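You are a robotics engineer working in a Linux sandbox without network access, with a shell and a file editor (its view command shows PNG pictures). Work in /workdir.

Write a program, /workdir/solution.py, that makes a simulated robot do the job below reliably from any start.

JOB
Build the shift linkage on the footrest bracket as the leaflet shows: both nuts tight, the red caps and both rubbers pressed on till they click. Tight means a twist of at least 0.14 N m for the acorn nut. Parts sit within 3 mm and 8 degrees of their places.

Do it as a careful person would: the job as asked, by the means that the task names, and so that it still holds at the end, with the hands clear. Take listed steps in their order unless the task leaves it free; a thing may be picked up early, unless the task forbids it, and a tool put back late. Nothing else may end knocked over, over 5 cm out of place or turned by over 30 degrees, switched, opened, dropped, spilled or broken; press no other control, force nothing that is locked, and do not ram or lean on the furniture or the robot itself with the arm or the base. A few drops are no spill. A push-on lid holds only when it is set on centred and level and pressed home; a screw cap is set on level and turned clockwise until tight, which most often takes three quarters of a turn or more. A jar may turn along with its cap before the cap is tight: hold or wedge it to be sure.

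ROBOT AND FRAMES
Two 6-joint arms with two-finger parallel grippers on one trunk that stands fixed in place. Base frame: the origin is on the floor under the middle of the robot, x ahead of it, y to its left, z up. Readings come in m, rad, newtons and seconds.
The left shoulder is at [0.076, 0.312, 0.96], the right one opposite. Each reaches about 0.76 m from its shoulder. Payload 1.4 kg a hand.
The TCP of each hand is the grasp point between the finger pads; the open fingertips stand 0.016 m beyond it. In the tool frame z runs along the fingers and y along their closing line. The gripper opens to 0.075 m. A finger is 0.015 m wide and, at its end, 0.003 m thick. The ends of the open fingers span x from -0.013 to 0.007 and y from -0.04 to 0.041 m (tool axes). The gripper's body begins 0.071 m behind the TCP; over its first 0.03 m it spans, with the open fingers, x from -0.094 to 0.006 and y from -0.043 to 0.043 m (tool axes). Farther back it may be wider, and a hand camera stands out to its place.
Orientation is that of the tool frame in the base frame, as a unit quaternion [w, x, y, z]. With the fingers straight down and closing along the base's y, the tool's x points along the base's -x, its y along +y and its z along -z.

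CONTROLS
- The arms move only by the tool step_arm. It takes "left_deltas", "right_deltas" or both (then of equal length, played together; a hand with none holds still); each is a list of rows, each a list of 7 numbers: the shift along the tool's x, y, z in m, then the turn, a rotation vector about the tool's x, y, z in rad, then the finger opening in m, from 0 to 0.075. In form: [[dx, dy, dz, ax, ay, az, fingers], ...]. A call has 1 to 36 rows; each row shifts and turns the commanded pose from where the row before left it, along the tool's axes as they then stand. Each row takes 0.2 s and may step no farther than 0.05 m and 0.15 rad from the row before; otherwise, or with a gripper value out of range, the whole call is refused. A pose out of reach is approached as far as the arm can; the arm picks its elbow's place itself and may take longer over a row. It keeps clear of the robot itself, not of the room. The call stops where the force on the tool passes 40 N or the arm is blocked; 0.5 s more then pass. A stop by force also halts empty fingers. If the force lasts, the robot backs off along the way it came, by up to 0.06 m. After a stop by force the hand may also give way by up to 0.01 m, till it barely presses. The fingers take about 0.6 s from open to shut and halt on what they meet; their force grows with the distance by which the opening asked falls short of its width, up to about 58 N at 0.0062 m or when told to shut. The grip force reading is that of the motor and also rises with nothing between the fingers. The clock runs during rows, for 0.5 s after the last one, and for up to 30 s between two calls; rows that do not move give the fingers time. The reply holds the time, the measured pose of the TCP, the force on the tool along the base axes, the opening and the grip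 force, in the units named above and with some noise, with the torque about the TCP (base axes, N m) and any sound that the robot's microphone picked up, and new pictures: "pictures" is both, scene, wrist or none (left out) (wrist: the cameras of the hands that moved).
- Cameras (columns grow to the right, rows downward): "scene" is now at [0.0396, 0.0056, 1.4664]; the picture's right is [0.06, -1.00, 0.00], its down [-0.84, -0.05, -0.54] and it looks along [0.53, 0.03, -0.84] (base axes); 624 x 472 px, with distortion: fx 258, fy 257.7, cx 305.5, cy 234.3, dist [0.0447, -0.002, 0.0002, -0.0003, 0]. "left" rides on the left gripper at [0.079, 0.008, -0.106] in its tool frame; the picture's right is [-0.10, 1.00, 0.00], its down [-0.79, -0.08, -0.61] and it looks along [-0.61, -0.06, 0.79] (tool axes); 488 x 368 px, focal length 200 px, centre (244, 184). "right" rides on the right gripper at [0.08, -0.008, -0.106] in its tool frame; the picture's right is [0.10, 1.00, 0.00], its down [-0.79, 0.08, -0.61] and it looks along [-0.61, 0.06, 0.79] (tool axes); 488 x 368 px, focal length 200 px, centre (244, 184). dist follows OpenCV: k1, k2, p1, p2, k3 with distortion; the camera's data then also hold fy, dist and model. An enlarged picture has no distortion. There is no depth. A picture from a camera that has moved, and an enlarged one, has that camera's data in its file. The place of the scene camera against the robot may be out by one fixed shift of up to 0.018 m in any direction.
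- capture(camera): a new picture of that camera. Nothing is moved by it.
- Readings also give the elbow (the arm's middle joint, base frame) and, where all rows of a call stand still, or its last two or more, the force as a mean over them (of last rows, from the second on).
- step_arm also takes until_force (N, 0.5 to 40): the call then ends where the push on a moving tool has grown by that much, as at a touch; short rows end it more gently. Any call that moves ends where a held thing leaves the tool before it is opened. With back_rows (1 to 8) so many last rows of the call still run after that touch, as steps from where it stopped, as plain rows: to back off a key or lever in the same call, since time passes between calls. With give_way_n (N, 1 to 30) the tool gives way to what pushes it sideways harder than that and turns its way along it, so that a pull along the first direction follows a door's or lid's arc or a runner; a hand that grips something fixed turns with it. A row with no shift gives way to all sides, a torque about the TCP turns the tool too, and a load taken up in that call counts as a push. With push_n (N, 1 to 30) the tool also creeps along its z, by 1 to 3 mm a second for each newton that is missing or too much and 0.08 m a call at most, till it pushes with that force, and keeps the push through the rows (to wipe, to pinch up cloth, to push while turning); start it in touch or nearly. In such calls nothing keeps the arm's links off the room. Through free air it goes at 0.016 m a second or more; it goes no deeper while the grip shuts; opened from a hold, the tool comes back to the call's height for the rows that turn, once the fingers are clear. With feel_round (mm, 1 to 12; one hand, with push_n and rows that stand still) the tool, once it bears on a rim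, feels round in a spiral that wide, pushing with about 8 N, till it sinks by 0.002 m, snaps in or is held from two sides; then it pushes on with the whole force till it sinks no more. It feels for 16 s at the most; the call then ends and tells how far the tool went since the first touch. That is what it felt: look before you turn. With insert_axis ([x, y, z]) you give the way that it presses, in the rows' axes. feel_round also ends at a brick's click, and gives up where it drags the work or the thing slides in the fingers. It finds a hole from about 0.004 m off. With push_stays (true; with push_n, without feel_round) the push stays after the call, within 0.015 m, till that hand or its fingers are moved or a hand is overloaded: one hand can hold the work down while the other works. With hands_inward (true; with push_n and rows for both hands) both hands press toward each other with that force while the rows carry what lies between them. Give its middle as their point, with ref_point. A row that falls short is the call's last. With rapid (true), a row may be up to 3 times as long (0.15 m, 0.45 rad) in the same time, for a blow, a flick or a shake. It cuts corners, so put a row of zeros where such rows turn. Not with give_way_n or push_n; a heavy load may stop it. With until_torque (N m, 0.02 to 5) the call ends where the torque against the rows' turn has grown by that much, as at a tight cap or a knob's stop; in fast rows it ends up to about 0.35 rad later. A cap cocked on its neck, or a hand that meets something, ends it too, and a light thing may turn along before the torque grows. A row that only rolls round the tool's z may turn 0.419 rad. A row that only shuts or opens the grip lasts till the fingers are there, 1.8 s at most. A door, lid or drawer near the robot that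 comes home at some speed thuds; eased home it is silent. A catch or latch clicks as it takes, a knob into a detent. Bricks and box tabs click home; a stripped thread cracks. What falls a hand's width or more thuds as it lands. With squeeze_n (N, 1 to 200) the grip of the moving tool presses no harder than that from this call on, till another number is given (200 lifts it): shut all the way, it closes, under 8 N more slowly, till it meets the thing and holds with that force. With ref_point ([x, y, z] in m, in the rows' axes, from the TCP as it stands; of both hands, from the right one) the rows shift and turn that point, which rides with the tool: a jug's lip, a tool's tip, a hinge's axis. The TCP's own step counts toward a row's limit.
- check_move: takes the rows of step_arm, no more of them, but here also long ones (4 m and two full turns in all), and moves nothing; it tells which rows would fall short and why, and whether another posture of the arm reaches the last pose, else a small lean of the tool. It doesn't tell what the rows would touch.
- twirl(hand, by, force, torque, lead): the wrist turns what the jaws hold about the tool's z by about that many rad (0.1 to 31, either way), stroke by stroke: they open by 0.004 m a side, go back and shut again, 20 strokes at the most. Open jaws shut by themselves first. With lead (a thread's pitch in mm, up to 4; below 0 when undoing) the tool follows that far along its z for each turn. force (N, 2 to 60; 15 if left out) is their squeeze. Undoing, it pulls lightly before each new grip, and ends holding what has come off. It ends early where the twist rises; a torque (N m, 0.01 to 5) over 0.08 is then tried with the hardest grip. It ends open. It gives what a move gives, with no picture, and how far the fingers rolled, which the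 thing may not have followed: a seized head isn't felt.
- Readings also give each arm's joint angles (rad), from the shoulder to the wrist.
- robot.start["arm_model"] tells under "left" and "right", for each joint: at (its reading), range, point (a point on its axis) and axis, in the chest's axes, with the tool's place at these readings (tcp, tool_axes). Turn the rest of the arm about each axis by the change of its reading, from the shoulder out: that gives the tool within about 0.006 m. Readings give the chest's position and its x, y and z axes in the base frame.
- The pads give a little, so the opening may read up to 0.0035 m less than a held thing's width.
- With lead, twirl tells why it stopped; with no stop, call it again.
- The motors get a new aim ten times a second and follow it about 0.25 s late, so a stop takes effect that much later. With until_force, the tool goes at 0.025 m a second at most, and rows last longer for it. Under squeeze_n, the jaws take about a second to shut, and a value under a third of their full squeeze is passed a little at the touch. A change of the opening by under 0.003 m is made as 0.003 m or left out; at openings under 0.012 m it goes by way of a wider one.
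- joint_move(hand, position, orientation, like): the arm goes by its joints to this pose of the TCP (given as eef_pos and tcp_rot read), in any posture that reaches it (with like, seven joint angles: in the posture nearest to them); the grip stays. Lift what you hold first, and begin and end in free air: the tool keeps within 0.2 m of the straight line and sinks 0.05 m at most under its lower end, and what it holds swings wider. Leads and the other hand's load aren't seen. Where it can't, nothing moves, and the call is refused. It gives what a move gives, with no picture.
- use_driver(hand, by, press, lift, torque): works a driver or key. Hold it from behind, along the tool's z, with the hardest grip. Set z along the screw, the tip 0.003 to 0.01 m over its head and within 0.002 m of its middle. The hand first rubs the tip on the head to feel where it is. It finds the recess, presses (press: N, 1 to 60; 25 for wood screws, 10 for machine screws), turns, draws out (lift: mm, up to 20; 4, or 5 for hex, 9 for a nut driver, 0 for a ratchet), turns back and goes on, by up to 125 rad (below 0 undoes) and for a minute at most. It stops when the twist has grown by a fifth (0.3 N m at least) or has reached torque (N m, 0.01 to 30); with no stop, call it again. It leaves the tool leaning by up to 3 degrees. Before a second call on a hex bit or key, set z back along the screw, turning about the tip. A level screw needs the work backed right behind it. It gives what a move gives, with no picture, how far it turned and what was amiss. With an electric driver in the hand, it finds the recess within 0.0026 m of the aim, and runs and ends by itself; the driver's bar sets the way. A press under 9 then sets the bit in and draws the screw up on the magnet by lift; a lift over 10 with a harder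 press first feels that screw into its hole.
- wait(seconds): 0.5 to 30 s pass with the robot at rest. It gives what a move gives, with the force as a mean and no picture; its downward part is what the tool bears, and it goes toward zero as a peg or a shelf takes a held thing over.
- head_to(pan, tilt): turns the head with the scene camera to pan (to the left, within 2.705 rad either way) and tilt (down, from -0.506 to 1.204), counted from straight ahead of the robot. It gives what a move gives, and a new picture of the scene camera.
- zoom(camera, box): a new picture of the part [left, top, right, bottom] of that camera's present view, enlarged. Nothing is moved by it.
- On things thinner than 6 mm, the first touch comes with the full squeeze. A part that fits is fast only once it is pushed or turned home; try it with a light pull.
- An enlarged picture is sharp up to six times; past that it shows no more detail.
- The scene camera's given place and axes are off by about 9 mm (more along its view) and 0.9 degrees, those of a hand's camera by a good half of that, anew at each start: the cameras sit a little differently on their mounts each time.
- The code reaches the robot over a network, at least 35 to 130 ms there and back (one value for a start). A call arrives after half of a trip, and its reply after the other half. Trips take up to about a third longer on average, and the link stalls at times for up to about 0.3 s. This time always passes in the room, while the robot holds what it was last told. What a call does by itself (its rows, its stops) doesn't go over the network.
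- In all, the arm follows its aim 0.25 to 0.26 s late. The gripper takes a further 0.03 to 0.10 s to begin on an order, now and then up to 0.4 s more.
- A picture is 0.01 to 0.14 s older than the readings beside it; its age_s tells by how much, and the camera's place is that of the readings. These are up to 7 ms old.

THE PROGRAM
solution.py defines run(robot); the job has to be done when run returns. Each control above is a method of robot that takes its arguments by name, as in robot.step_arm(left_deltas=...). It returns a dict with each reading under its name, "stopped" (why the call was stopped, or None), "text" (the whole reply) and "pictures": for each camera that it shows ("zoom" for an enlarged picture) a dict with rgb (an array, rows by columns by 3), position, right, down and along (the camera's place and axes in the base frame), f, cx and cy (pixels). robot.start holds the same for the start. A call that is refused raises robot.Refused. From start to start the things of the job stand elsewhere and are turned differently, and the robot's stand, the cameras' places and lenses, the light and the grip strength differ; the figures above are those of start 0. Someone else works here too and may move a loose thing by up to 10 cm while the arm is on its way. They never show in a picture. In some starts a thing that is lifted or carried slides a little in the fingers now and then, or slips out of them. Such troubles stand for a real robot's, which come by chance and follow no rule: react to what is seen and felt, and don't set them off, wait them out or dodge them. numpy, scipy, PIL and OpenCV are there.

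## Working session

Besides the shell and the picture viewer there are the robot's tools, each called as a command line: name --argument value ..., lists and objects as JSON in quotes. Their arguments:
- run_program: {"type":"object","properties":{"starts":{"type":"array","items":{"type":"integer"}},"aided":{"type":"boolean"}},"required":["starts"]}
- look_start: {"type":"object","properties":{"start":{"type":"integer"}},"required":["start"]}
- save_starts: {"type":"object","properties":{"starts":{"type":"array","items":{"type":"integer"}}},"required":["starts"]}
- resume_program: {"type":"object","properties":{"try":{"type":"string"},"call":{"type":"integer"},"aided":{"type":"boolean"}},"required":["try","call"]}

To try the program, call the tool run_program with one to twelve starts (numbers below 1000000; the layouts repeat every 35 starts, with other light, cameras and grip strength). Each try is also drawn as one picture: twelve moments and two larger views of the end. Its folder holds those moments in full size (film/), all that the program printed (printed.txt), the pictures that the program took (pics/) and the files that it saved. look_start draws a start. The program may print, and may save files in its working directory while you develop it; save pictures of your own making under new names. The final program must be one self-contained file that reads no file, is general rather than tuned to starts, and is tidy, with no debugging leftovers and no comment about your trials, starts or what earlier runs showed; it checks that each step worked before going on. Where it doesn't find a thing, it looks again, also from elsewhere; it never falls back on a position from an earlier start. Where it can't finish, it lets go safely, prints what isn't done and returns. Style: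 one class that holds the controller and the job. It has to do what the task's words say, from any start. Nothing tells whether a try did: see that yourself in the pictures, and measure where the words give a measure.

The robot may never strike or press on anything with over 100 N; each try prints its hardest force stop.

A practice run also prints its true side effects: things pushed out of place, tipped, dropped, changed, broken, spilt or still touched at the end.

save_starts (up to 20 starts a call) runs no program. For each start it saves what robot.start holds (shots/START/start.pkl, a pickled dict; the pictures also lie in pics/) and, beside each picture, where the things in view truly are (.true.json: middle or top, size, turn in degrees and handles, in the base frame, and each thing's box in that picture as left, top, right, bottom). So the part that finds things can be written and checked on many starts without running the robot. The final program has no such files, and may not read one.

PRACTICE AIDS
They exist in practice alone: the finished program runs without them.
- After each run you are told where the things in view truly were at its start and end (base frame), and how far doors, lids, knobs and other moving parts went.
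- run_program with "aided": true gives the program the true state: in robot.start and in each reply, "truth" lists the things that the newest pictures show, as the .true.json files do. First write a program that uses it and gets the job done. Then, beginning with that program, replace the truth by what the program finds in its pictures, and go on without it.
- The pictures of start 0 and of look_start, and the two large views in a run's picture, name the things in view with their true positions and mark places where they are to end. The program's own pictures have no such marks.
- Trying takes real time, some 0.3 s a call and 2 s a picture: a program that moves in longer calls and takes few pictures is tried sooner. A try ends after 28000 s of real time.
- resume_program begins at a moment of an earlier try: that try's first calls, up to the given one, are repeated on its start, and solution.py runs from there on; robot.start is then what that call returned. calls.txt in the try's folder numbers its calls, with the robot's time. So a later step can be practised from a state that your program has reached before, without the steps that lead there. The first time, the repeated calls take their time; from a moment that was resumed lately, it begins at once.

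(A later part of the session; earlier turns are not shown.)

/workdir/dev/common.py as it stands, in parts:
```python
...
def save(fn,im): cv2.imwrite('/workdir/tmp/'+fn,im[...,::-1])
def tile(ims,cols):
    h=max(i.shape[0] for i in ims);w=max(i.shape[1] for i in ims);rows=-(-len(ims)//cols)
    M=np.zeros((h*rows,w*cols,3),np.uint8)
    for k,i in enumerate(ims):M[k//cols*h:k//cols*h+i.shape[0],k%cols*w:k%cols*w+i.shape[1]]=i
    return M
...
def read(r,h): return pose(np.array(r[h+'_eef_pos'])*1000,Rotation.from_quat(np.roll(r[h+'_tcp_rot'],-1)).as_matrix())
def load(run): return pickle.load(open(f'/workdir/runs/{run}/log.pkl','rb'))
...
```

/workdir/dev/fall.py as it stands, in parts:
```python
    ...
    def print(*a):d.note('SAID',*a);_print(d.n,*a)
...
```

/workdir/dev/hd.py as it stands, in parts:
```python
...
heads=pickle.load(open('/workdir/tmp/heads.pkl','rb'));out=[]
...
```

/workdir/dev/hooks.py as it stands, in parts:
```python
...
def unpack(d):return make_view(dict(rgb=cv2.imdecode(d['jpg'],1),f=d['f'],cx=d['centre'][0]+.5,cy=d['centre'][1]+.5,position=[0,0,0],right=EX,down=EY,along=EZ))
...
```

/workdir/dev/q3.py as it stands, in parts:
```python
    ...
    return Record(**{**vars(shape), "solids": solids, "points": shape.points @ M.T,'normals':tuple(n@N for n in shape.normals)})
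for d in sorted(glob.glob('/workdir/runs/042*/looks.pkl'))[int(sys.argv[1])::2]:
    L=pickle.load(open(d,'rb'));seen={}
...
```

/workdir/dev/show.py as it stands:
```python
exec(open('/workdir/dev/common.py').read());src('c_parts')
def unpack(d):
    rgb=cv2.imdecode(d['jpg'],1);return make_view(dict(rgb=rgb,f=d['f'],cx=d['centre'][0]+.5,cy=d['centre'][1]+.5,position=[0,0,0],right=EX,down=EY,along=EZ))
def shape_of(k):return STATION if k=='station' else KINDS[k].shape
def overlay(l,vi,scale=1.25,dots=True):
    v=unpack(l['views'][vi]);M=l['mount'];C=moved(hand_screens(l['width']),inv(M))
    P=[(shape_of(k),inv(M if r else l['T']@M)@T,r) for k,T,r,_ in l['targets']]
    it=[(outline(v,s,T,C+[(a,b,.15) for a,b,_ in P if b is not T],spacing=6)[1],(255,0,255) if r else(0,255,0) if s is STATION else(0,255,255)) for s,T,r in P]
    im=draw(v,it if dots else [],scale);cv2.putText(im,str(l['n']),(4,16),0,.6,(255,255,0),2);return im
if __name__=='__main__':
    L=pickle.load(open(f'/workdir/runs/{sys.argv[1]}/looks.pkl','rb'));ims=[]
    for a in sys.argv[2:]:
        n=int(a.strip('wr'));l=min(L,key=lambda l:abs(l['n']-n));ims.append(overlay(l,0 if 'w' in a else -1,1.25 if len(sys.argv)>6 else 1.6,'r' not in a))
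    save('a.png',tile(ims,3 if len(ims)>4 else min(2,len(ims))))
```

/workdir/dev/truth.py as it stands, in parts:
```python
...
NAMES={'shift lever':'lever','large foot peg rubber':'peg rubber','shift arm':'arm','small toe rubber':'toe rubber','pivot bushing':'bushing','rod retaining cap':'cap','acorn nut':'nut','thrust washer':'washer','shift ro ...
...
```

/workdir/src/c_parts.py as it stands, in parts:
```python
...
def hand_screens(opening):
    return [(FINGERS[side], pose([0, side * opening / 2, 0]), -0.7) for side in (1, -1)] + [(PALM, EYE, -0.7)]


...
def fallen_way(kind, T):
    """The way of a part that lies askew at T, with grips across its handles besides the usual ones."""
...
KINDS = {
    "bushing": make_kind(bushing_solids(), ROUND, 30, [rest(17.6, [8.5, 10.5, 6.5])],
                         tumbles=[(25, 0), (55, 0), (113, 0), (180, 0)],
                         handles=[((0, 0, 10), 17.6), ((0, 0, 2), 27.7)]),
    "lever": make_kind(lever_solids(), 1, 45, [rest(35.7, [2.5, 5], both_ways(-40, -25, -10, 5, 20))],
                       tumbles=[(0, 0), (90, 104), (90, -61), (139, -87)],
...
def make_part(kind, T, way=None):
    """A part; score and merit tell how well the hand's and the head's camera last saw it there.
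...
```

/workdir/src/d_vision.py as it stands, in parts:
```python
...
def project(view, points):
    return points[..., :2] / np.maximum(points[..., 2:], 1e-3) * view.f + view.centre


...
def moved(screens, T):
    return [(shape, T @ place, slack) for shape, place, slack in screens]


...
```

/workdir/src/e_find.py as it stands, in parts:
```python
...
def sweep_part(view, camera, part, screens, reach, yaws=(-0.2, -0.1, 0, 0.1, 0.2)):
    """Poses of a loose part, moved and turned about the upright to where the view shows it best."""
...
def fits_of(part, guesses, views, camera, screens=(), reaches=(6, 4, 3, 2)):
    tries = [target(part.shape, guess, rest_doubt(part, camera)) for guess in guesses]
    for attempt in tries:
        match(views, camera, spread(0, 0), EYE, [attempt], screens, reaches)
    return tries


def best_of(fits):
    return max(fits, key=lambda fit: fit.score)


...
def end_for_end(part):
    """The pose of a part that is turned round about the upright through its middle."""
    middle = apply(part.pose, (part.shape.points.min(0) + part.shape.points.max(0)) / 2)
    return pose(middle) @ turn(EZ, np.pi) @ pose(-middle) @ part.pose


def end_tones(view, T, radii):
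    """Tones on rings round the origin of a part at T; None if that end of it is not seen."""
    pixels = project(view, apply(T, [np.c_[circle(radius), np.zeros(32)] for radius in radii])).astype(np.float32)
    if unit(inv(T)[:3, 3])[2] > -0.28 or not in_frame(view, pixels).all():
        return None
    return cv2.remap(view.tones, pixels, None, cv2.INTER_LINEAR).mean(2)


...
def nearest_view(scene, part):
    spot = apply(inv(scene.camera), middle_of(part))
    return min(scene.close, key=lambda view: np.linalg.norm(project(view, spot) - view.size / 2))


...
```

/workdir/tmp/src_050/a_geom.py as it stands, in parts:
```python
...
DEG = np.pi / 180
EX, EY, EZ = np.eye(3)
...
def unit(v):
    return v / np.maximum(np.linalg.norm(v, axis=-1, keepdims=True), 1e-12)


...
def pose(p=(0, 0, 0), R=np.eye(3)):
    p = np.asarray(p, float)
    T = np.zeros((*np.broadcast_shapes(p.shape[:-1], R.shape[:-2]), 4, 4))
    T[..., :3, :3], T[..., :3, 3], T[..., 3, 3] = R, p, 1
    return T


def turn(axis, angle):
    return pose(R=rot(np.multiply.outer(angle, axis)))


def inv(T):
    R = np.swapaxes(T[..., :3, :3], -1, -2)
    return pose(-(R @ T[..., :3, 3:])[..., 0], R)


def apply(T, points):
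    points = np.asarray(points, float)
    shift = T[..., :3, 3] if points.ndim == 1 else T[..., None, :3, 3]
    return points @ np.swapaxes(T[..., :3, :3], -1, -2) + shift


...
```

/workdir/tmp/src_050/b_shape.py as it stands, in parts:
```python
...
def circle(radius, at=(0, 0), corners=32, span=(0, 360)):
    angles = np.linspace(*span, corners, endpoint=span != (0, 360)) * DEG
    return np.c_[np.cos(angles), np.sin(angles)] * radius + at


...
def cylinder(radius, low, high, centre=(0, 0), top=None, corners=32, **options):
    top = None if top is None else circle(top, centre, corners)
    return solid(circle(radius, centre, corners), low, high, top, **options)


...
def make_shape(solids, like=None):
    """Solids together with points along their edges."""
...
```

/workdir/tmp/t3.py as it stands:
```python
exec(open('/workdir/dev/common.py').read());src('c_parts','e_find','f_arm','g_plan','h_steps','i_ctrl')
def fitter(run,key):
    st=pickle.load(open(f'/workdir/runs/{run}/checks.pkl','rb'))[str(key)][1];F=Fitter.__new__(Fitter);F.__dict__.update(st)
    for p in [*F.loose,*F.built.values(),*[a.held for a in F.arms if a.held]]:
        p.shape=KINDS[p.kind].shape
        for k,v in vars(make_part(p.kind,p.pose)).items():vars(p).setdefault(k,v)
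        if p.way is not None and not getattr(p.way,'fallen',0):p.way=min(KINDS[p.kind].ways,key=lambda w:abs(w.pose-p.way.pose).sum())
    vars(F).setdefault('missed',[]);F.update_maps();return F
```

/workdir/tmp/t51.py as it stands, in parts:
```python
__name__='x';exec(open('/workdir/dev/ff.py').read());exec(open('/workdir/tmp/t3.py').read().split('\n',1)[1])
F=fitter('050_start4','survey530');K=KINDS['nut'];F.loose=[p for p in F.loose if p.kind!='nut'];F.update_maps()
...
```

```bash
cd /workdir && sed -n '142,178p' runs/051_start11/log.txt | cut -c1-215; echo; sed -n '275,318p' runs/051_start11/log.txt | cut -c1-200
```

```text
 195 step l 18 cmd [151.8 -203.3 -228.4] at [-5.6 188.4 67.8] F [-5.3 -0.6 -0.9] T [-0.04 -0.04  0.03] w 36.3/0   
 197     look sc 0.75/1080 d [-0.6 -4.4 0.1 0.5 0.6 0.1] aim 0.0 nut 0.47 at [-22.1 187.7 9.2] 94.2
 198 step l 2 cmd [-7.3 1.7 -18.3] at [-3.3 187.5 45.3] F [1.8 0.5 -0.5] T [-0.01 -0.08 -0.01] w 36.3/0   
 199 step l 1 cmd [-8.8 -0.1 4.9] at [-8.8 187.0 45.0] F [1.3 -0.5 -0.1] T [ 0.02 -0.18  0.01] w 36.3/0   
 200 step l 1 cmd [-3.3 0.1 5.0] at [-16.8 187.1 49.3] F [-3.8 -0.4 0.4] T [ 0.03 -0.15 -0.03] w 36.3/0   
 201 step l 1 cmd [4.8 -0.2 0.4] at [-8.7 188.2 52.2] F [-0.3 0.8 -0.8] T [ 0.04 -0.16 -0.02] w 36.3/0   
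 202 step l 1 cmd [-3.5 -0.8 -1.5] at [-5.7 189.0 48.0] F [-2.7 0.2 -0.2] T [ 0.03 -0.21 -0.02] w 36.3/0   
 203 step l 1 cmd [-6.4 -1.1 1.4] at [-11.9 187.4 44.5] F [-4.3 -0.8 -1.6] T [-0.01 -0.25  0.04] w 36.3/0   
 205     look sc 0.72/952 d [0.8 -2.1 -0.6 0.0 -0.2 0.1] aim -15.5 nut 0.54 at [-21.7 187.8 8.3] 91.0
 206 step l 1 cmd [-0.8 0.9 5.0] at [-16.5 185.8 51.9] F [2.2 0.0 -0.7] T [ 0.01 -0.16 -0.02] w 36.3/0   
 207 step l 1 cmd [4.5 0.3 -1.9] at [-18.3 186.1 55.2] F [-2.6 -0.6 -0.3] T [ 0.04 -0.15  0.03] w 36.3/0   
 208 step l 1 cmd [6.3 -0.0 -6.1] at [-21.8 185.1 54.8] F [-3.5 0.5 0.4] T [ 0.02 -0.03  0.  ] w 36.3/0   
 209 step l 2 cmd [10.2 0.7 -5.5] at [-13.3 186.3 52.4] F [-1.6 -0.2 1.4] T [ 0.03 -0.02 -0.01] w 36.3/0   
 211     look sc 0.74/983 d [-0.9 -0.7 0.3 0.3 0.4 0.1] aim 1.8 nut 0.43 at [-22.4 187.5 8.0] 91.3
 212 step l 1 cmd [0.9 1.5 -3.4] at [-12.7 186.8 46.8] F [1.7 1.1 0.4] T [0.02 0.01 0.  ] w 36.3/0   
 214     look sc 0.71/989 d [0.1 -2.0 -1.0 0.1 0.0 -0.3] aim -0.5 nut 0.40 at [-22.0 187.6 7.8] 89.4
 215 step l 1 cmd [0.2 3.5 3.6] at [-14.1 190.8 49.4] F [2.1 0.6 0.0] T [ 0.   -0.03 -0.02] w 36.3/0   
 217     look sc 0.74/1045 d [0.3 -0.8 0.1 0.1 0.1 -0.0] aim -0.5 nut 0.46 at [-21.9 187.4 7.1] 90.4
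 218 step l 3 cmd [-1.2 -1.9 -21.7] at [-11.1 190.9 29.6] F [-2.5 0.9 -0.5] T [0.02 0.01 0.  ] w 36.3/0   
 219 step l 1 cmd [-1.1 -1.9 -0.9] at [-10.8 190.1 29.3] F [0.5 -1.0 -0.1] T [0.01 0.01 0.02] w 36.3/0   
 221     look sc 0.64/829 d [0.2 -0.5 0.6 0.1 0.1 0.1] aim 1.4 nut 0.41 at [-17.3 187.6 9.6] 89.8
 222 step l 3 cmd [2.4 -2.6 -1.7] at [8.4 193.0 20.8] F [3.5 0.8 -0.1] T [ 0.02  0.03 -0.02] w 36.3/0  stopped in row 3 (left hand): the force on the tool passed its limit at 52 N (the readings are from after the st
 223 step l 2 cmd [-16.9 -4.5 7.0] at [31.3 195.2 20.7] F [-12.3 0.4 2.7] T [ 0.12 -0.9   0.14] w 36.3/0   stops so far: 1, the hardest at 52 N
 224 step l 4 cmd [-37.4 -6.0 8.8] at [19.2 191.6 21.0] F [1.2 -0.6 2.0] T [ 0.13 -0.48  0.04] w 36.3/0   left hand out of reach, approached as far as the arm can: row 2 (row 2: joint 4 at its end (1 is at the shoul
 225 step l 3 cmd [-26.7 -3.0 8.3] at [11.3 189.8 20.9] F [-3.2 -1.2 1.2] T [ 0.06 -0.33 -0.01] w 36.3/0   left hand out of reach, approached as far as the arm can: row 1 (row 1: joint 4 at its end (1 is at the shou
 226 step l 3 cmd [-18.1 -0.8 9.3] at [-8.2 188.2 22.0] F [0.4 -0.1 0.6] T [ 0.06 -0.33  0.02] w 36.3/0   stops so far: 1, the hardest at 52 N
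 227 step l 1 cmd [-1.5 -0.5 7.5] at [-12.4 187.5 22.7] F [0.2 -0.5 -1.2] T [ 0.02 -0.27  0.  ] w 36.3/0   left hand out of reach, approached as far as the arm can: row 1 (row 1: joint 4 at its end (1 is at the shou
 229     look sc 0.65/752 d [-0.2 -3.7 -1.2 0.3 0.0 -0.0] aim 0.0 nut 0.60 at [-21.8 187.3 9.6] 86.1
 230 step l 3 cmd [1.7 5.2 10.6] at [-37.5 186.5 50.5] F [-1.6 -0.6 -0.8] T [ 0.03 -0.01 -0.02] w 36.3/0   stops so far: 1, the hardest at 52 N
 231 step l 3 cmd [28.0 0.6 2.4] at [-11.5 187.0 51.3] F [3.8 -0.2 -0.7] T [-0.06  0.04  0.02] w 36.3/0   stops so far: 1, the hardest at 52 N
 233     look sc 0.73/1028 d [0.7 -0.5 0.6 0.1 0.0 0.3] aim 16.0 nut 0.51 at [-22.2 187.4 6.6] 90.1
 234 step l 1 cmd [-1.9 -0.4 -1.3] at [-7.5 188.1 56.4] F [1.7 0.6 0.0] T [-0.02 -0.01  0.01] w 36.3/0   stops so far: 1, the hardest at 52 N
 235 step l 1 cmd [-5.8 -0.7 0.1] at [-13.5 187.3 55.1] F [3.1 0.3 -0.8] T [-0.01  0.02 -0.01] w 36.3/0   stops so far: 1, the hardest at 52 N
 237     look sc 0.75/997 d [-1.5 -0.9 -0.6 0.0 0.5 0.0] aim 21.0 nut 0.50 at [-21.4 187.5 6.5] 85.7
 238 step l 8 cmd [5.4 1.1 34.4] at [-2.1 189.3 78.0] F [-1.4 0.1 0.7] T [ 0.07 -0.11  0.03] w 36.3/0   stops so far: 1, the hardest at 52 N
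 238 nut the hand does not get to the nut
 238 SAID 238 nut the hand does not get to the nut

 367 step l 26 cmd [-14.7 -182.5 -222.0] at [-35.6 240.1 74.2] F [-0.7 -0.5 1.2] T [0.   0.02 0.03] w 42.3/0   stops so far: 1, the hardest at 52 N
 369     look sc 0.64/485 d [0.6 -3.0 1.1 -0.3 -0.3 0.0] aim 0.0 bushing 0.65 at [-44.6 246.1 12.5] 80.3
 370 step l 3 cmd [-2.5 0.3 -22.1] at [-37.6 237.2 53.1] F [-1.2 0.4 0.8] T [-0.03 -0.02  0.  ] w 42.3/0   stops so far: 1, the hardest at 52 N
 372     look sc 0.57/425 d [0.6 0.2 -0.7 -0.0 -0.2 0.0] aim 0.0 bushing 0.77 at [-45.2 246.3 11.6] 77.8
 373 step l 2 cmd [-5.1 1.0 -18.6] at [-39.2 238.2 36.1] F [-1.6 0.1 2.0] T [-0.02 -0.01 -0.02] w 42.3/0   stops so far: 1, the hardest at 52 N
 375     look sc 0.48/429 d [0.0 -1.1 -0.1 -0.0 0.0 0.0] aim 2.8 bushing 0.69 at [-44.9 246.0 12.3] 80.4
 376 step l 2 cmd [-4.8 1.5 -11.5] at [-42.4 239.2 25.7] F [0.9 -0.6 2.1] T [-0.03  0.05 -0.01] w 42.3/0   stops so far: 1, the hardest at 52 N
 377 step l 1 cmd [-0.5 0.1 -0.9] at [-42.9 239.6 25.7] F [0.1 -1.0 2.4] T [0.02 0.03 0.01] w 42.3/0   stops so far: 1, the hardest at 52 N
 378 step l 1 cmd [-0.2 -0.2 -0.9] at [-42.7 239.7 25.5] F [-0.4 -1.0 3.4] T [0.02 0.06 0.04] w 42.3/0   stops so far: 1, the hardest at 52 N
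 379 step l 1 cmd [-0.3 -0.3 -0.8] at [-42.7 240.1 25.1] F [-1.2 -1.3 4.1] T [ 0.    0.05 -0.01] w 42.3/0   stops so far: 1, the hardest at 52 N
 381     look sc 0.45/414 d [0.7 -1.6 -0.1 -0.0 0.1 -0.0] aim 6.2 bushing 0.74 at [-45.9 246.6 11.2] 83.6
 382 step l 1 cmd [-1.3 1.0 -1.2] at [-42.1 239.1 25.2] F [1.1 -0.5 1.7] T [ 0.05  0.06 -0.04] w 42.3/0   stops so far: 1, the hardest at 52 N
 383 step l 1 cmd [-1.2 0.6 -1.3] at [-41.8 239.7 24.7] F [-0.4 -0.9 3.9] T [-0.02  0.12 -0.03] w 42.3/0   stops so far: 1, the hardest at 52 N
 384 step l 1 cmd [-1.4 0.2 -1.0] at [-42.2 240.4 24.6] F [0.1 -0.9 3.5] T [0.05 0.07 0.01] w 42.3/0   stops so far: 1, the hardest at 52 N
 385 step l 1 cmd [-1.1 -0.3 -0.9] at [-42.3 240.5 24.5] F [0.2 -0.7 4.1] T [0.02 0.13 0.02] w 42.3/0   stops so far: 1, the hardest at 52 N
 386 step l 1 cmd [-1.0 -0.3 -0.8] at [-42.6 240.7 24.2] F [0.6 -1.4 3.6] T [0.   0.09 0.  ] w 42.3/1   stops so far: 1, the hardest at 52 N
 388     look sc 0.49/400 d [0.2 -0.5 -0.1 -0.1 0.1 -0.1] aim 10.4 bushing 0.73 at [-46.8 247.2 10.1] 84.4
 389 step l 1 cmd [-1.4 0.2 0.1] at [-42.3 240.7 24.0] F [1.4 -2.5 3.8] T [0.  0.1 0. ] w 42.3/0   stops so far: 1, the hardest at 52 N
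 390 step l 1 cmd [-1.5 -0.1 0.1] at [-43.3 241.0 24.1] F [0.6 -1.2 3.3] T [0.04 0.06 0.02] w 42.3/0   stops so far: 1, the hardest at 52 N
 392     look sc 0.48/418 d [0.7 -0.0 0.2 -0.0 0.0 0.0] aim 10.4 bushing 0.70 at [-46.6 247.2 10.3] 81.4
 393 step l 1 cmd [-1.2 -0.2 0.2] at [-42.5 241.4 24.1] F [1.6 -2.2 4.8] T [0.03 0.14 0.  ] w 42.3/0   stops so far: 1, the hardest at 52 N
 394 step l 1 cmd [-1.3 -0.5 0.1] at [-43.5 242.2 24.8] F [1.6 -1.2 4.9] T [0.05 0.12 0.02] w 42.3/1   stops so far: 1, the hardest at 52 N
 396     look sc 0.45/411 d [0.8 -0.6 0.2 -0.0 0.1 0.0] aim 10.8 bushing 0.72 at [-46.1 247.1 10.6] 81.3
 397 step l 3 cmd [0.0 0.0 0.0] at [-48.1 242.2 21.8] F [0.8 0.2 3.4] T [-0.01  0.02 -0.01] w 25.8/29 {'squeeze_n': 30}  stops so far: 1, the hardest at 52 N
 399     look sc 0.47/424 d [-0.5 -0.3 0.0 0.0 -0.1 0.0] aim 7.6 bushing 0.60 at [-49.4 250.6 11.8] 75.9
 400 step l 5 cmd [2.5 0.2 25.0] at [-56.1 240.2 34.5] F [1.1 -0.3 -0.8] T [0.05 0.01 0.  ] w 25.8/28   stops so far: 1, the hardest at 52 N
 402     look sc 0.51/459 d [0.2 -0.2 -0.8 -0.0 -0.1 -0.0] aim -4.7 held 0.73 slid [1.5 -0.3 2.2 0.0 4.6 1.6] at [-58.2 248.0 22.2] tilt [-19.8 -48.5] yaw 84.9 TRUE [-59.0 241.0 22.0] t113 y53.0
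 403 step l 26 cmd [-57.0 -43.3 7.1] at [-96.4 197.0 53.3] F [0.9 -0.2 0.4] T [-0.03  0.05  0.  ] w 25.8/29   stops so far: 1, the hardest at 52 N
 405     look sc 0.47/1296 d [4.5 -2.7 1.4 0.7 0.9 -0.3] aim 0.0 held 0.68 slid [2.2 -0.3 1.5 -0.0 3.3 2.7] at [-85.5 190.4 43.4] tilt [34.2 -23.3] yaw -11.5 TRUE [-86.0 189.0 47.0] t45 y195.0
 406 step l 3 cmd [-6.1 0.3 -25.1] at [-97.8 198.6 29.5] F [0.1 0.5 -0.8] T [0.02 0.   0.04] w 25.8/28   stops so far: 1, the hardest at 52 N
 408     look sc 0.57/886 d [-1.6 -0.1 -1.2 -0.1 -0.3 0.0] aim 0.1 held 0.71 slid [2.3 -0.3 1.3 0.0 3.3 1.7] at [-92.2 194.0 17.7] tilt [33.0 -18.1] yaw -12.6 TRUE [-89.0 192.0 23.0] t41 y198.0
 409 step l 1 cmd [3.5 -1.4 1.1] at [-98.9 196.1 28.0] F [0.3 -0.4 -1.9] T [ 0.01 -0.03 -0.05] w 25.8/29   stops so far: 1, the hardest at 52 N
 410 step l 1 cmd [2.1 0.2 1.5] at [-96.8 196.6 27.7] F [-0.6 -0.1 -1.3] T [ 0.01 -0.01  0.03] w 25.8/28   stops so far: 1, the hardest at 52 N
 412     look sc 0.61/909 d [0.3 0.8 -0.3 -0.0 0.0 0.1] aim -3.0 held 0.71 slid [2.3 -0.3 1.3 0.0 3.2 1.4] at [-89.6 193.0 16.7] tilt [33.5 -18.1] yaw -12.3 TRUE [-87.0 191.0 22.0] t41 y198.0
 413 step l 1 cmd [0.0 -0.7 -7.3] at [-96.0 196.3 21.7] F [-1.1 0.2 0.6] T [-0.02 -0.01 -0.03] w 25.8/29   stops so far: 1, the hardest at 52 N
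 414 step l 1 cmd [-0.1 0.2 -1.1] at [-94.9 197.9 20.8] F [0.3 -1.1 -2.0] T [0.02 0.01 0.03] w 25.8/28   stops so far: 1, the hardest at 52 N
 416     look sc 0.57/830 d [-1.1 0.2 0.0 0.0 -0.0 0.0] aim -1.3 held 0.68 slid [2.2 -0.3 1.3 0.0 2.9 1.2] at [-88.9 193.8 10.2] tilt [32.9 -18.7] yaw -12.0 TRUE [-85.0 191.0 15.0] t41 y197.0
 417 step l 3 cmd [-0.7 0.8 -1.5] at [-96.6 198.4 19.9] F [-1.7 -0.5 2.3] T [ 0.02 -0.01 -0.04] w 25.8/29   stops so far: 1, the hardest at 52 N
 418 step l 2 cmd [0.0 0.0 0.0] at [-96.3 197.7 20.1] F [0.2 -0.7 0.9] T [-0.01 -0.01 -0.01] w 36.9/0   stops so far: 1, the hardest at 52 N
 419 step l 10 cmd [3.0 2.3 45.2] at [-97.1 198.3 61.9] F [0.3 -0.5 -1.4] T [ 0.   -0.02 -0.01] w 36.9/0   stops so far: 1, the hardest at 52 N
 420 step l 19 cmd [-99.2 89.9 233.2] at [-232.3 306.9 256.5] F [1.1 0.4 0.0] T [ 0.03 -0.03 -0.01] w 36.9/0   stops so far: 1, the hardest at 52 N
 420 CHECKPOINT bushing1
 420 CHECKPOINT survey420
 428 SURVEY rod 0.95 cap 1.76 cap 1.80 lev 1.46 peg 1.58 t0.46 arm 1.47 toe 1.49 t0.28 nut 1.39 nut 1.42 bus 1.83 was 1.14(14mm)
```

```bash
cd /workdir && export OMP_NUM_THREADS=1 && python3 dev/fg.py 051_start2:cap1 051_start2:cap3 051_start2:cap5 051_start3:cap0 | cut -c1-250; cp tmp/a.png tmp/a1.png
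```

```text
051_start2:cap1 4s ['1.93 t0/0 e1', '1.78 t92/88 e3'] | ['1.93 t0/0 e1', '1.78 t0/0 e1', '1.78 t92/88 e3', '1.78 t92/88 e3', '1.74 t93/88 e3', '1.74 t93/88 e3', '1.51 t0/88 e1']
051_start2:cap3 4s ['1.92 t0/0 e1', '1.58 t93/88 e3'] | ['1.92 t0/0 e1', '1.77 t0/0 e1', '1.58 t93/88 e3', '1.58 t93/88 e3', '1.54 t94/88 e3', '1.54 t94/88 e3', '1.51 t0/88 e1']
051_start2:cap5 4s ['1.91 t0/0 e1', '1.60 t94/88 e2'] | ['1.91 t0/0 e1', '1.76 t0/0 e1', '1.60 t94/88 e2', '1.60 t94/88 e2', '1.55 t96/88 e2', '1.55 t96/88 e2', '1.50 t0/88 e0']
051_start3:cap0 4s ['1.92 t0/0 e1', '1.81 t93/88 e1'] | ['1.92 t0/0 e1', '1.91 t0/0 e1', '1.81 t93/88 e1', '1.81 t93/88 e1', '1.80 t93/88 e1', '1.80 t93/88 e1', '1.77 t0/0 e2']
```

View /workdir/tmp/a1.png

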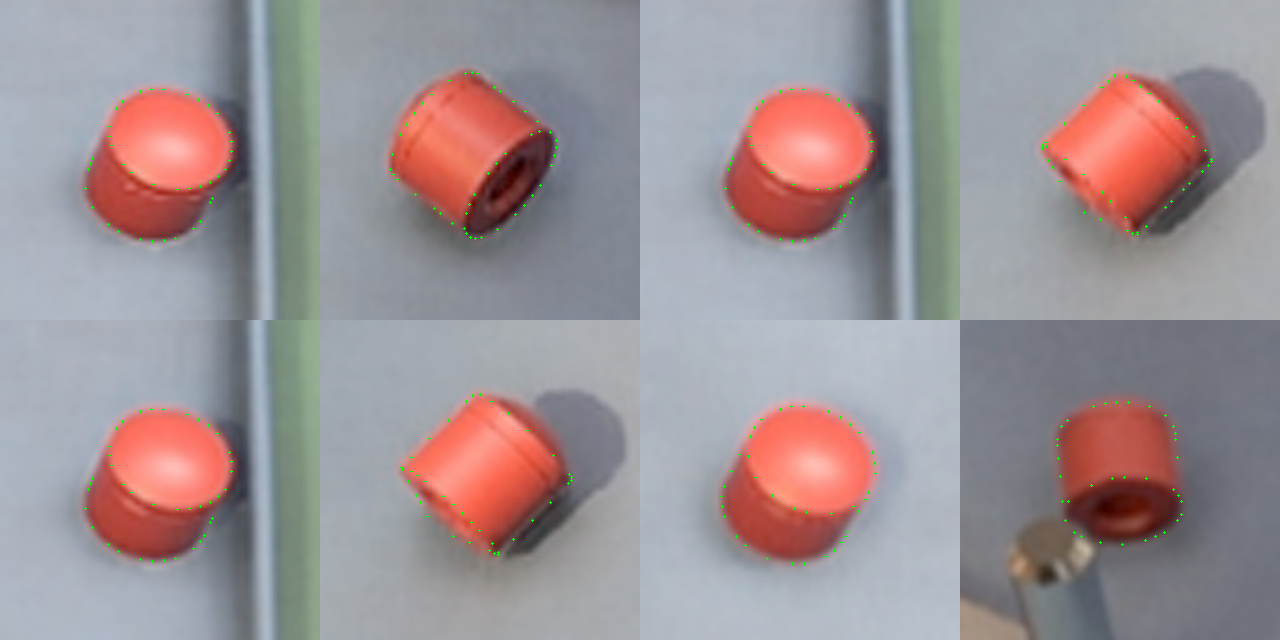

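```bash
cd /workdir && export OMP_NUM_THREADS=1 && cat dev/ff.py | head -20; cat dev/common.py | head -30; cat > tmp/t52.py <<'EOF'
__name__='x';exec(open('/workdir/dev/ff.py').read())
import glob
ims=[];D=[]
for r in sorted(glob.glob('/workdir/runs/05[1]*'))+sorted(glob.glob('/workdir/runs/04[3-7]*')):
    try:L=pickle.load(open(r+'/looks.pkl','rb'))
    except Exception:continue
    last=-99
    for l in L:
        k,P,riding,sc=l['targets'][-1]
        if k=='cap' and l['loose'] and P[2,2]<0.5:
            if l['n']-last>25:
                v=unpack(l['views'][-1]);C=inv(l['T']@l['mount'])@P;u=project(v,apply(C,[0,0,7]));w=int(13*v.f/C[2,3]);kk=100/w
                im=cv2.resize(cv2.getRectSubPix(v.rgb,(2*w,2*w),tuple(map(float,u))),(200,200),interpolation=cv2.INTER_CUBIC);im=(255*(im/255)**.7).astype(np.uint8)
                q=project(v,apply(C,[[0,0,0],[0,0,14]]));cv2.circle(im,tuple(((q[0]-u+w)*kk).round().astype(int)),2,(0,255,0),-1)
                cv2.putText(im,f"{r[-11:].split('/')[-1]} {l['n']} {sc:.2f}",(2,12),0,.4,(255,255,255));ims.append(im);D.append((r,l))
            last=l['n']
pickle.dump(D,open('/workdir/tmp/caps.pkl','wb'));save('a.png',tile(ims,6));print(len(ims))
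EOF
python3 tmp/t52.py
```

```text
# ff.py k runs: survey with every kind in trouble on the last head views
exec(open('/workdir/dev/show.py').read().split("if __name__")[0]);src('e_find','f_arm','g_plan','h_steps','i_ctrl')
exec(open('/workdir/dev/truth.py').read().split('def from_truth')[0])
def setup(h,first):
    F=Fitter.__new__(Fitter);F.head=h['head'];F.missed=[];F.built={n:make_part(k,T) for n,(k,T) in h['built'].items()};F.loose=[];F.arms=[]
    F.first_scene=overview([unpack(v) for v in first['views']],first['head']);F.head_views=lambda:[unpack(v) for v in h['views']];return F
SEARCH_ORDER[-2:]=['nut','washer']
if __name__=='__main__':
  for r in sys.argv[2:][int(sys.argv[1])::2]:
    r,_,k=r.partition(':');H=pickle.load(open(f'/workdir/runs/{r}/heads.pkl','rb'));h=H[int(k or -1)];F=setup(h,H[0]);F.troubled=set(KINDS);t0=time.time()
    R=[];_rate=rate
    def rate(p,*a):_rate(p,*a);R.append((p.kind,p.merit,p.way.fallen,middle_of(p),np.arccos(p.pose[2,2])/DEG))
    F.survey();rate=_rate;o=[]
    for p in F.loose:
        c=apply(p.pose,(p.shape.points.max(0)+p.shape.points.min(0))/2)
        t=min([t for t in h['things'] if NAMES.get(t['name'])==p.kind],key=lambda t:np.linalg.norm(np.array(t['centre'])*1000-h['S']-c));e=c-np.array(t['centre'])*1000+h['S']
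        tilt=np.arccos(np.clip(p.pose[2,2],-1,1))/DEG;other=max([(m,a) for k,m,f,x,a in R if k==p.kind and abs(a-tilt)>20 and np.linalg.norm(x-middle_of(p))<30],default=(0,0))
        o.append(f"{p.kind[:3]} {p.merit:.2f} t{tilt:.0f}/{t['tilt']} vs {other[0]:.2f} t{other[1]:.0f}"+(f' e{e.round().astype(int).tolist()}' if np.linalg.norm(e)>2.5 else ''))
    print(r,f'{time.time()-t0:.0f}s',F.unseen(),'|'.join(x for x in o if x[:3] not in('peg','toe')),flush=True)
import sys,pickle,glob,os,time,warnings
import numpy as np
np.set_printoptions(suppress=True,precision=2,linewidth=200)
def src(*names):
    for n in names: exec(compile(open(f'/workdir/src/{n}.py').read(),f'/workdir/src/{n}.py','exec'),globals())
def save(fn,im): cv2.imwrite('/workdir/tmp/'+fn,im[...,::-1])
def tile(ims,cols):
    h=max(i.shape[0] for i in ims);w=max(i.shape[1] for i in ims);rows=-(-len(ims)//cols)
    M=np.zeros((h*rows,w*cols,3),np.uint8)
    for k,i in enumerate(ims):M[k//cols*h:k//cols*h+i.shape[0],k%cols*w:k%cols*w+i.shape[1]]=i
    return M
def draw(v,items,scale=1.5):
    im=cv2.resize(v.rgb,None,fx=scale,fy=scale,interpolation=cv2.INTER_CUBIC)
    for u,col in items:
        for p in u: cv2.circle(im,tuple(np.round(((p+.5)*scale-.5)*16).astype(int)),11,col,-1,cv2.LINE_AA,4)
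    return im
def read(r,h): return pose(np.array(r[h+'_eef_pos'])*1000,Rotation.from_quat(np.roll(r[h+'_tcp_rot'],-1)).as_matrix())
def load(run): return pickle.load(open(f'/workdir/runs/{run}/log.pkl','rb'))
src('a_geom','b_shape','d_vision')
def plot(*ys,title='',size=(700,150)):
    im=np.full((size[1],size[0],3),255,np.uint8);lo=min(np.nanmin(y) for y in ys);hi=max(np.nanmax(y) for y in ys)+1e-9
    Y=lambda y:size[1]-8-(y-lo)/(hi-lo)*(size[1]-16)
    if lo<0<hi:cv2.line(im,(0,int(Y(0))),(size[0],int(Y(0))),(200,200,200))
    for y,c in zip(ys,[(0,0,220),(230,0,0),(0,150,0),(0,0,0),(200,120,0),(160,0,160)]):
        P=np.c_[np.linspace(45,size[0]-4,len(y)),Y(np.nan_to_num(np.array(y,float)))].round().astype(np.int32);cv2.polylines(im,[P],False,c,1,cv2.LINE_AA)
        for p in P:cv2.circle(im,tuple(p),1,c,-1)
    for t,o in((f'{hi:.2f}',(0,12)),(f'{lo:.2f}',(0,size[1]-4)),(title,(0,size[1]//2))):cv2.putText(im,t,o,0,.4,(0,0,0),1,cv2.LINE_AA)
    im[-1]=0;return im

def station_of(r):
15
```

View /workdir/tmp/a.png

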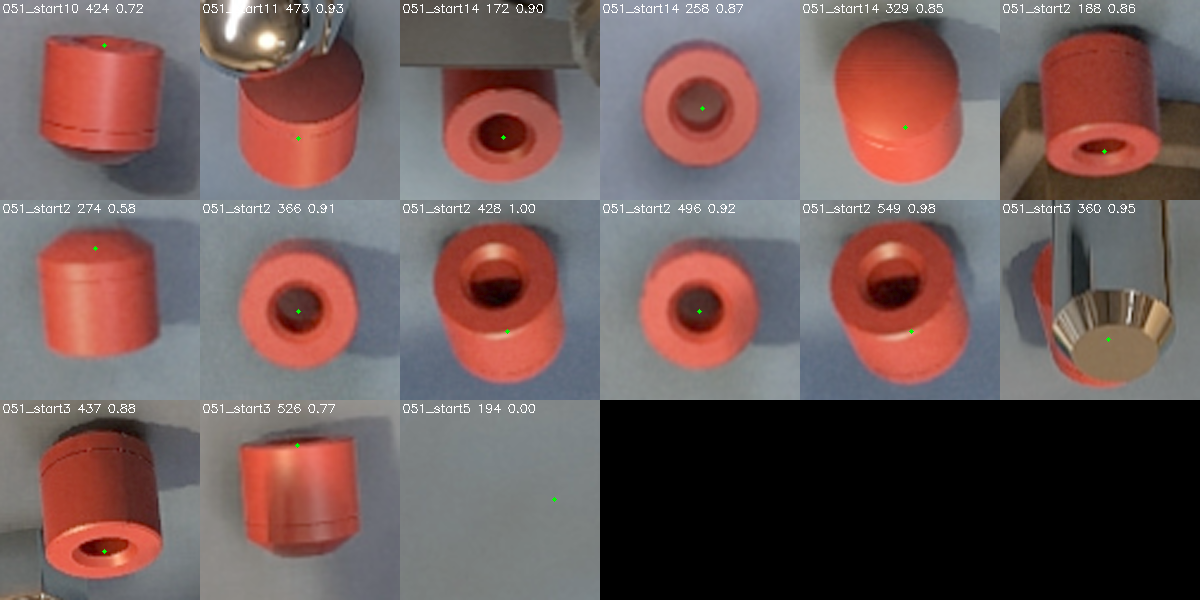

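```bash
cd /workdir && export OMP_NUM_THREADS=1 && cat > tmp/t53.py <<'EOF'
__name__='x';exec(open('/workdir/dev/ff.py').read())
import glob
def meas(v,C):
    o=[]
    for T in (C,C@pose(13*EZ)@turn(EX,np.pi)):
        t=end_tones(v,T,4.4*np.array([.3,.5,.7,.85]));u=end_tones(v,T,[1,2,4.8,5.8])
        o.append('   -    ' if t is None else f'{t.std():4.1f} {u[:2].mean()/u[2:].mean():.2f}')
    return ' / '.join(o)
def both(v,cam,p,scr=()):
    o=[]
    for T in (p.pose,end_for_end(p)):
        f=best_of(fits_of(p,T@pose(np.outer([-2,-1,0,1,2],EZ)),[v],cam,scr));o.append(f'{f.score:.2f} t{np.arccos(f.pose[2,2])/DEG:3.0f} '+meas(v,inv(cam)@f.pose))
    return ' || '.join(o)
K=KINDS['cap']
for r,l in pickle.load(open('/workdir/tmp/caps.pkl','rb')):
    k,P,_,sc=l['targets'][-1];v=unpack(l['views'][-1]);cam=l['T']@l['mount'];p=make_part('cap',P,fallen_way(K,P))
    if abs(P[2,2])<.5:print(r[-8:],l['n'],both(v,cam,p,moved(hand_screens(l['width']),inv(l['mount']))))
print('head')
seen=set()
for r in sorted(glob.glob('/workdir/runs/051*')):
    for h in pickle.load(open(r+'/heads.pkl','rb')):
        for t in h['things']:
            if NAMES.get(t['name'])!='cap':continue
            c=np.array(t['centre'])*1000-h['S'];key=(r,*(c//4),t['tilt']//20)
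            if key in seen:continue
            seen.add(key);V=[unpack(v) for v in h['views']];sc=Record(close=V[1:],camera=h['head'])
            way=K.ways[0] if t['tilt']<5 else K.tumbles[int(t['tilt']>120)];P=pose(c)@pose(R=way.pose[:3,:3])@pose(-7*EZ);p=make_part('cap',P,way);v=nearest_view(sc,p);p.sight=unit(sc.camera[:3,3]-c)
            G=[P,*sweep_part(v,sc.camera,p,(),4,**({'yaws':np.arange(0,6.2,.17)} if way.fallen else {}))];f=best_of(fits_of(p,G,[v],sc.camera));p.pose=f.pose
            print(r[-8:],h['n'],t['tilt'],both(v,sc.camera,p) if 5<t['tilt']<120 else f'{f.score:.2f} '+meas(v,inv(sc.camera)@f.pose))
EOF
python3 tmp/t53.py
```

```text
_start10 424 0.74 t 91    -     /    -     || 0.78 t 92    -     /    -    
_start11 473 0.88 t 88    -     / 20.6 0.88 || 0.68 t 92 14.3 0.84 /    -    
_start14 329 0.88 t 88    -     / 11.2 1.05 || 0.61 t 92 10.5 1.05 /    -    
1_start2 274 0.60 t 92    -     /    -     || 0.78 t 91    -     /    -    
1_start2 428 0.98 t 96    -     / 36.6 0.97 || 0.84 t 91 32.2 0.63 /    -    
1_start2 549 0.97 t 95    -     / 36.4 0.95 || 0.86 t 89 32.3 0.66 /    -    
1_start3 360 0.63 t 88    -     / 28.2 0.89 || 0.55 t 93 27.4 0.94 /    -    
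1_start3 526 0.76 t 84    -     /    -     || 0.69 t 79    -     / 12.1 0.75
1_start5 194 0.00 t 94    -     /    -     || 0.00 t 94    -     /    -    
head
1_start1 12 0 0.97    -     /  9.1 1.04
1_start1 12 0 1.00    -     / 10.7 1.11
_start10 12 0 1.00    -     /  9.1 1.03
_start10 12 0 1.00    -     / 10.1 1.13
_start10 421 90 0.85 t 90    -     /    -     || 0.83 t 91    -     /    -    
_start10 506 0 1.00    -     / 10.4 1.13
_start11 12 0 1.00    -     /  8.7 1.03
_start11 12 0 1.00    -     / 13.3 1.06
_start11 470 88 0.83 t 92    -     /    -     || 0.81 t 89    -     /    -    
_start11 534 0 1.00    -     /  9.8 1.12
_start14 12 0 1.00    -     / 10.2 1.04
_start14 12 0 1.00    -     /  9.8 1.12
_start14 168 180 0.96 30.1 0.51 /    -    
_start14 255 180 1.00 31.0 0.49 /    -    
_start14 326 88 0.84 t 85    -     /    -     || 0.79 t 91    -     /    -    
_start14 386 0 1.00    -     /  7.9 1.09
1_start2 12 0 0.97    -     /  9.6 1.04
1_start2 12 0 0.98    -     / 12.3 1.07
1_start2 185 180 1.00 27.7 0.44 /    -    
1_start2 271 88 0.93 t 92    -     /  8.0 0.92 || 0.82 t 87 11.6 0.83 /    -    
1_start2 363 180 0.96 29.0 0.44 /    -    
1_start2 425 88 0.85 t 95    -     /    -     || 0.63 t 89    -     /    -    
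1_start2 493 180 0.98 32.4 0.47 /    -    
1_start2 546 88 0.72 t 89    -     /    -     || 0.81 t 95    -     /    -    
1_start3 12 0 1.00    -     /  7.1 1.02
1_start3 12 0 0.98    -     / 11.6 1.10
1_start3 357 88 0.97 t 94    -     / 13.6 1.03 || 0.84 t 87 12.8 0.86 /    -    
1_start3 434 180 1.00 29.5 0.53 /    -    
1_start3 523 88 1.00 t 90    -     /  9.5 0.99 || 0.82 t 91  7.4 1.06 /    -    
1_start3 595 0 1.00    -     /  6.8 1.03
1_start5 12 0 1.00    -     / 10.4 1.04
1_start5 12 0 1.00    -     /  8.3 1.14
1_start5 191 88 1.00 t 95    -     / 19.5 1.03 || 0.88 t 86 19.8 0.81 /    -    
1_start5 207 88 1.00 t 89    -     /  6.7 0.98 || 0.76 t 91  5.7 1.03 /    -    
1_start5 273 0 1.00    -     /  8.6 1.07
1_start7 12 0 0.97    -     /  9.1 1.04
1_start7 12 0 1.00    -     / 10.1 1.16
```

```bash
cd /workdir && export OMP_NUM_THREADS=1 && cat > tmp/t54.py <<'EOF'
s=open('/workdir/tmp/t53.py').read()
exec(s.split("K=KINDS['cap']")[0])
import sys
def tiers(R,z,bore):
    S=[cylinder(7.5,0,z[0])]+[cylinder(R[k],z[k],z[k+1],top=R[k+1],rims="h") for k in range(len(R)-1)]
    D=S[1:]
    for lo,up in zip(D,D[1:]+D[-1:]):lo.edges[:32,9:12],lo.edges[:32,12]=up.faces[:32],1
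    return S+[cylinder(bore,0,9,rims="l",bore=True)]
r=np.array([7.5,5.3,3,.7]);V={'a':tiers(r,14-2.3*(r/7.5)**2,4.3),'b':tiers(r,13.7-2*(r/7.5)**2,4.1),'c':tiers([7.5,3.8,.7],[11.7,13.7,14],4.3)}
KINDS['cap'].shape=make_shape(V[sys.argv[1]])
exec("K=KINDS['cap']"+s.split("K=KINDS['cap']")[1].replace("if NAMES.get(t['name'])!='cap':continue","if NAMES.get(t['name'])!='cap' or t['tilt']<5:continue"))
EOF
python3 tmp/t54.py a > tmp/o1 & python3 tmp/t54.py b >tmp/o2; wait; python3 tmp/t54.py c >tmp/o3; cat tmp/o1; paste <(grep -o "^.\{8\} [0-9]*" tmp/o1) <(for f in 2; do grep -v head tmp/o$f | grep -o "[01]\.[0-9][0-9] t" | paste - -; done) <(grep -v head tmp/o3 | grep -o "[01]\.[0-9][0-9] t" | paste - -) | cut -f2- | head -18
```

```text
_start10 424 0.78 t 82    -     /    -     || 0.82 t 94    -     /    -    
_start11 473 0.88 t 88    -     / 20.6 0.88 || 0.69 t 92 14.4 0.84 /    -    
_start14 329 0.88 t 88    -     / 11.2 1.05 || 0.64 t 92 10.5 1.05 /    -    
1_start2 274 0.64 t 96  5.1 0.99 /    -     || 0.92 t 87    -     /    -    
1_start2 428 0.98 t 96    -     / 36.6 0.97 || 0.94 t 85 36.7 0.76 /    -    
1_start2 549 0.97 t 95    -     / 36.4 0.95 || 0.92 t 85 36.1 0.75 /    -    
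1_start3 360 0.63 t 88    -     / 28.2 0.89 || 0.48 t 88 28.1 0.94 /    -    
1_start3 526 0.79 t 84    -     /    -     || 0.71 t 80    -     / 15.9 0.73
1_start5 194 0.00 t 94    -     /    -     || 0.00 t 94    -     /    -    
head
_start10 421 90 0.86 t 90    -     /    -     || 0.78 t 96    -     /    -    
_start11 470 88 0.78 t 89    -     /    -     || 0.83 t 93    -     /    -    
_start14 168 180 0.80 30.1 0.52 /    -    
_start14 255 180 0.84 31.2 0.50 /    -    
_start14 326 88 0.89 t 86    -     /    -     || 0.59 t 83    -     /    -    
1_start2 185 180 0.84 26.8 0.45 /    -    
1_start2 271 88 0.93 t 93    -     /  8.1 0.95 || 0.85 t 87 11.6 0.83 /    -    
1_start2 363 180 0.94 27.0 0.46 /    -    
1_start2 425 88 0.78 t 95    -     /    -     || 0.71 t 89    -     /    -    
1_start2 493 180 0.88 31.9 0.48 /    -    
1_start2 546 88 0.85 t 89    -     /    -     || 0.73 t 95    -     /    -    
1_start3 357 88 0.97 t 94    -     / 13.5 1.03 || 0.90 t 87 13.4 0.89 /    -    
1_start3 434 180 0.69 29.3 0.54 /    -    
1_start3 523 88 1.00 t 90    -     /  9.5 0.99 || 0.88 t 91  7.3 1.06 /    -    
1_start5 191 88 1.00 t 95    -     / 19.3 1.03 || 0.93 t 86 20.2 0.83 /    -    
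1_start5 207 88 1.00 t 89    -     /  6.7 0.98 || 0.76 t 91  5.8 1.02 /    -    
0.77 t	0.83 t	0.80 t	0.76 t
0.88 t	0.68 t	0.88 t	0.68 t
0.88 t	0.64 t	0.88 t	0.62 t
0.68 t	0.84 t	0.64 t	0.96 t
0.98 t	0.89 t	0.98 t	0.94 t
0.97 t	0.87 t	0.97 t	0.93 t
0.63 t	0.50 t	0.63 t	0.50 t
0.80 t	0.68 t	0.86 t	0.66 t
0.00 t	0.00 t	0.00 t	0.00 t
0.84 t	0.79 t	0.85 t	0.74 t
0.81 t	0.78 t	0.80 t	0.85 t
0.87 t	0.74 t	0.89 t	0.69 t
0.93 t	0.86 t	0.95 t	0.87 t
0.84 t	0.68 t	0.68 t	0.74 t
0.87 t	0.75 t	0.80 t	0.72 t
0.97 t	0.89 t	0.97 t	0.90 t
1.00 t	0.86 t	1.00 t	0.86 t
1.00 t	0.94 t	1.00 t	0.93 t
```

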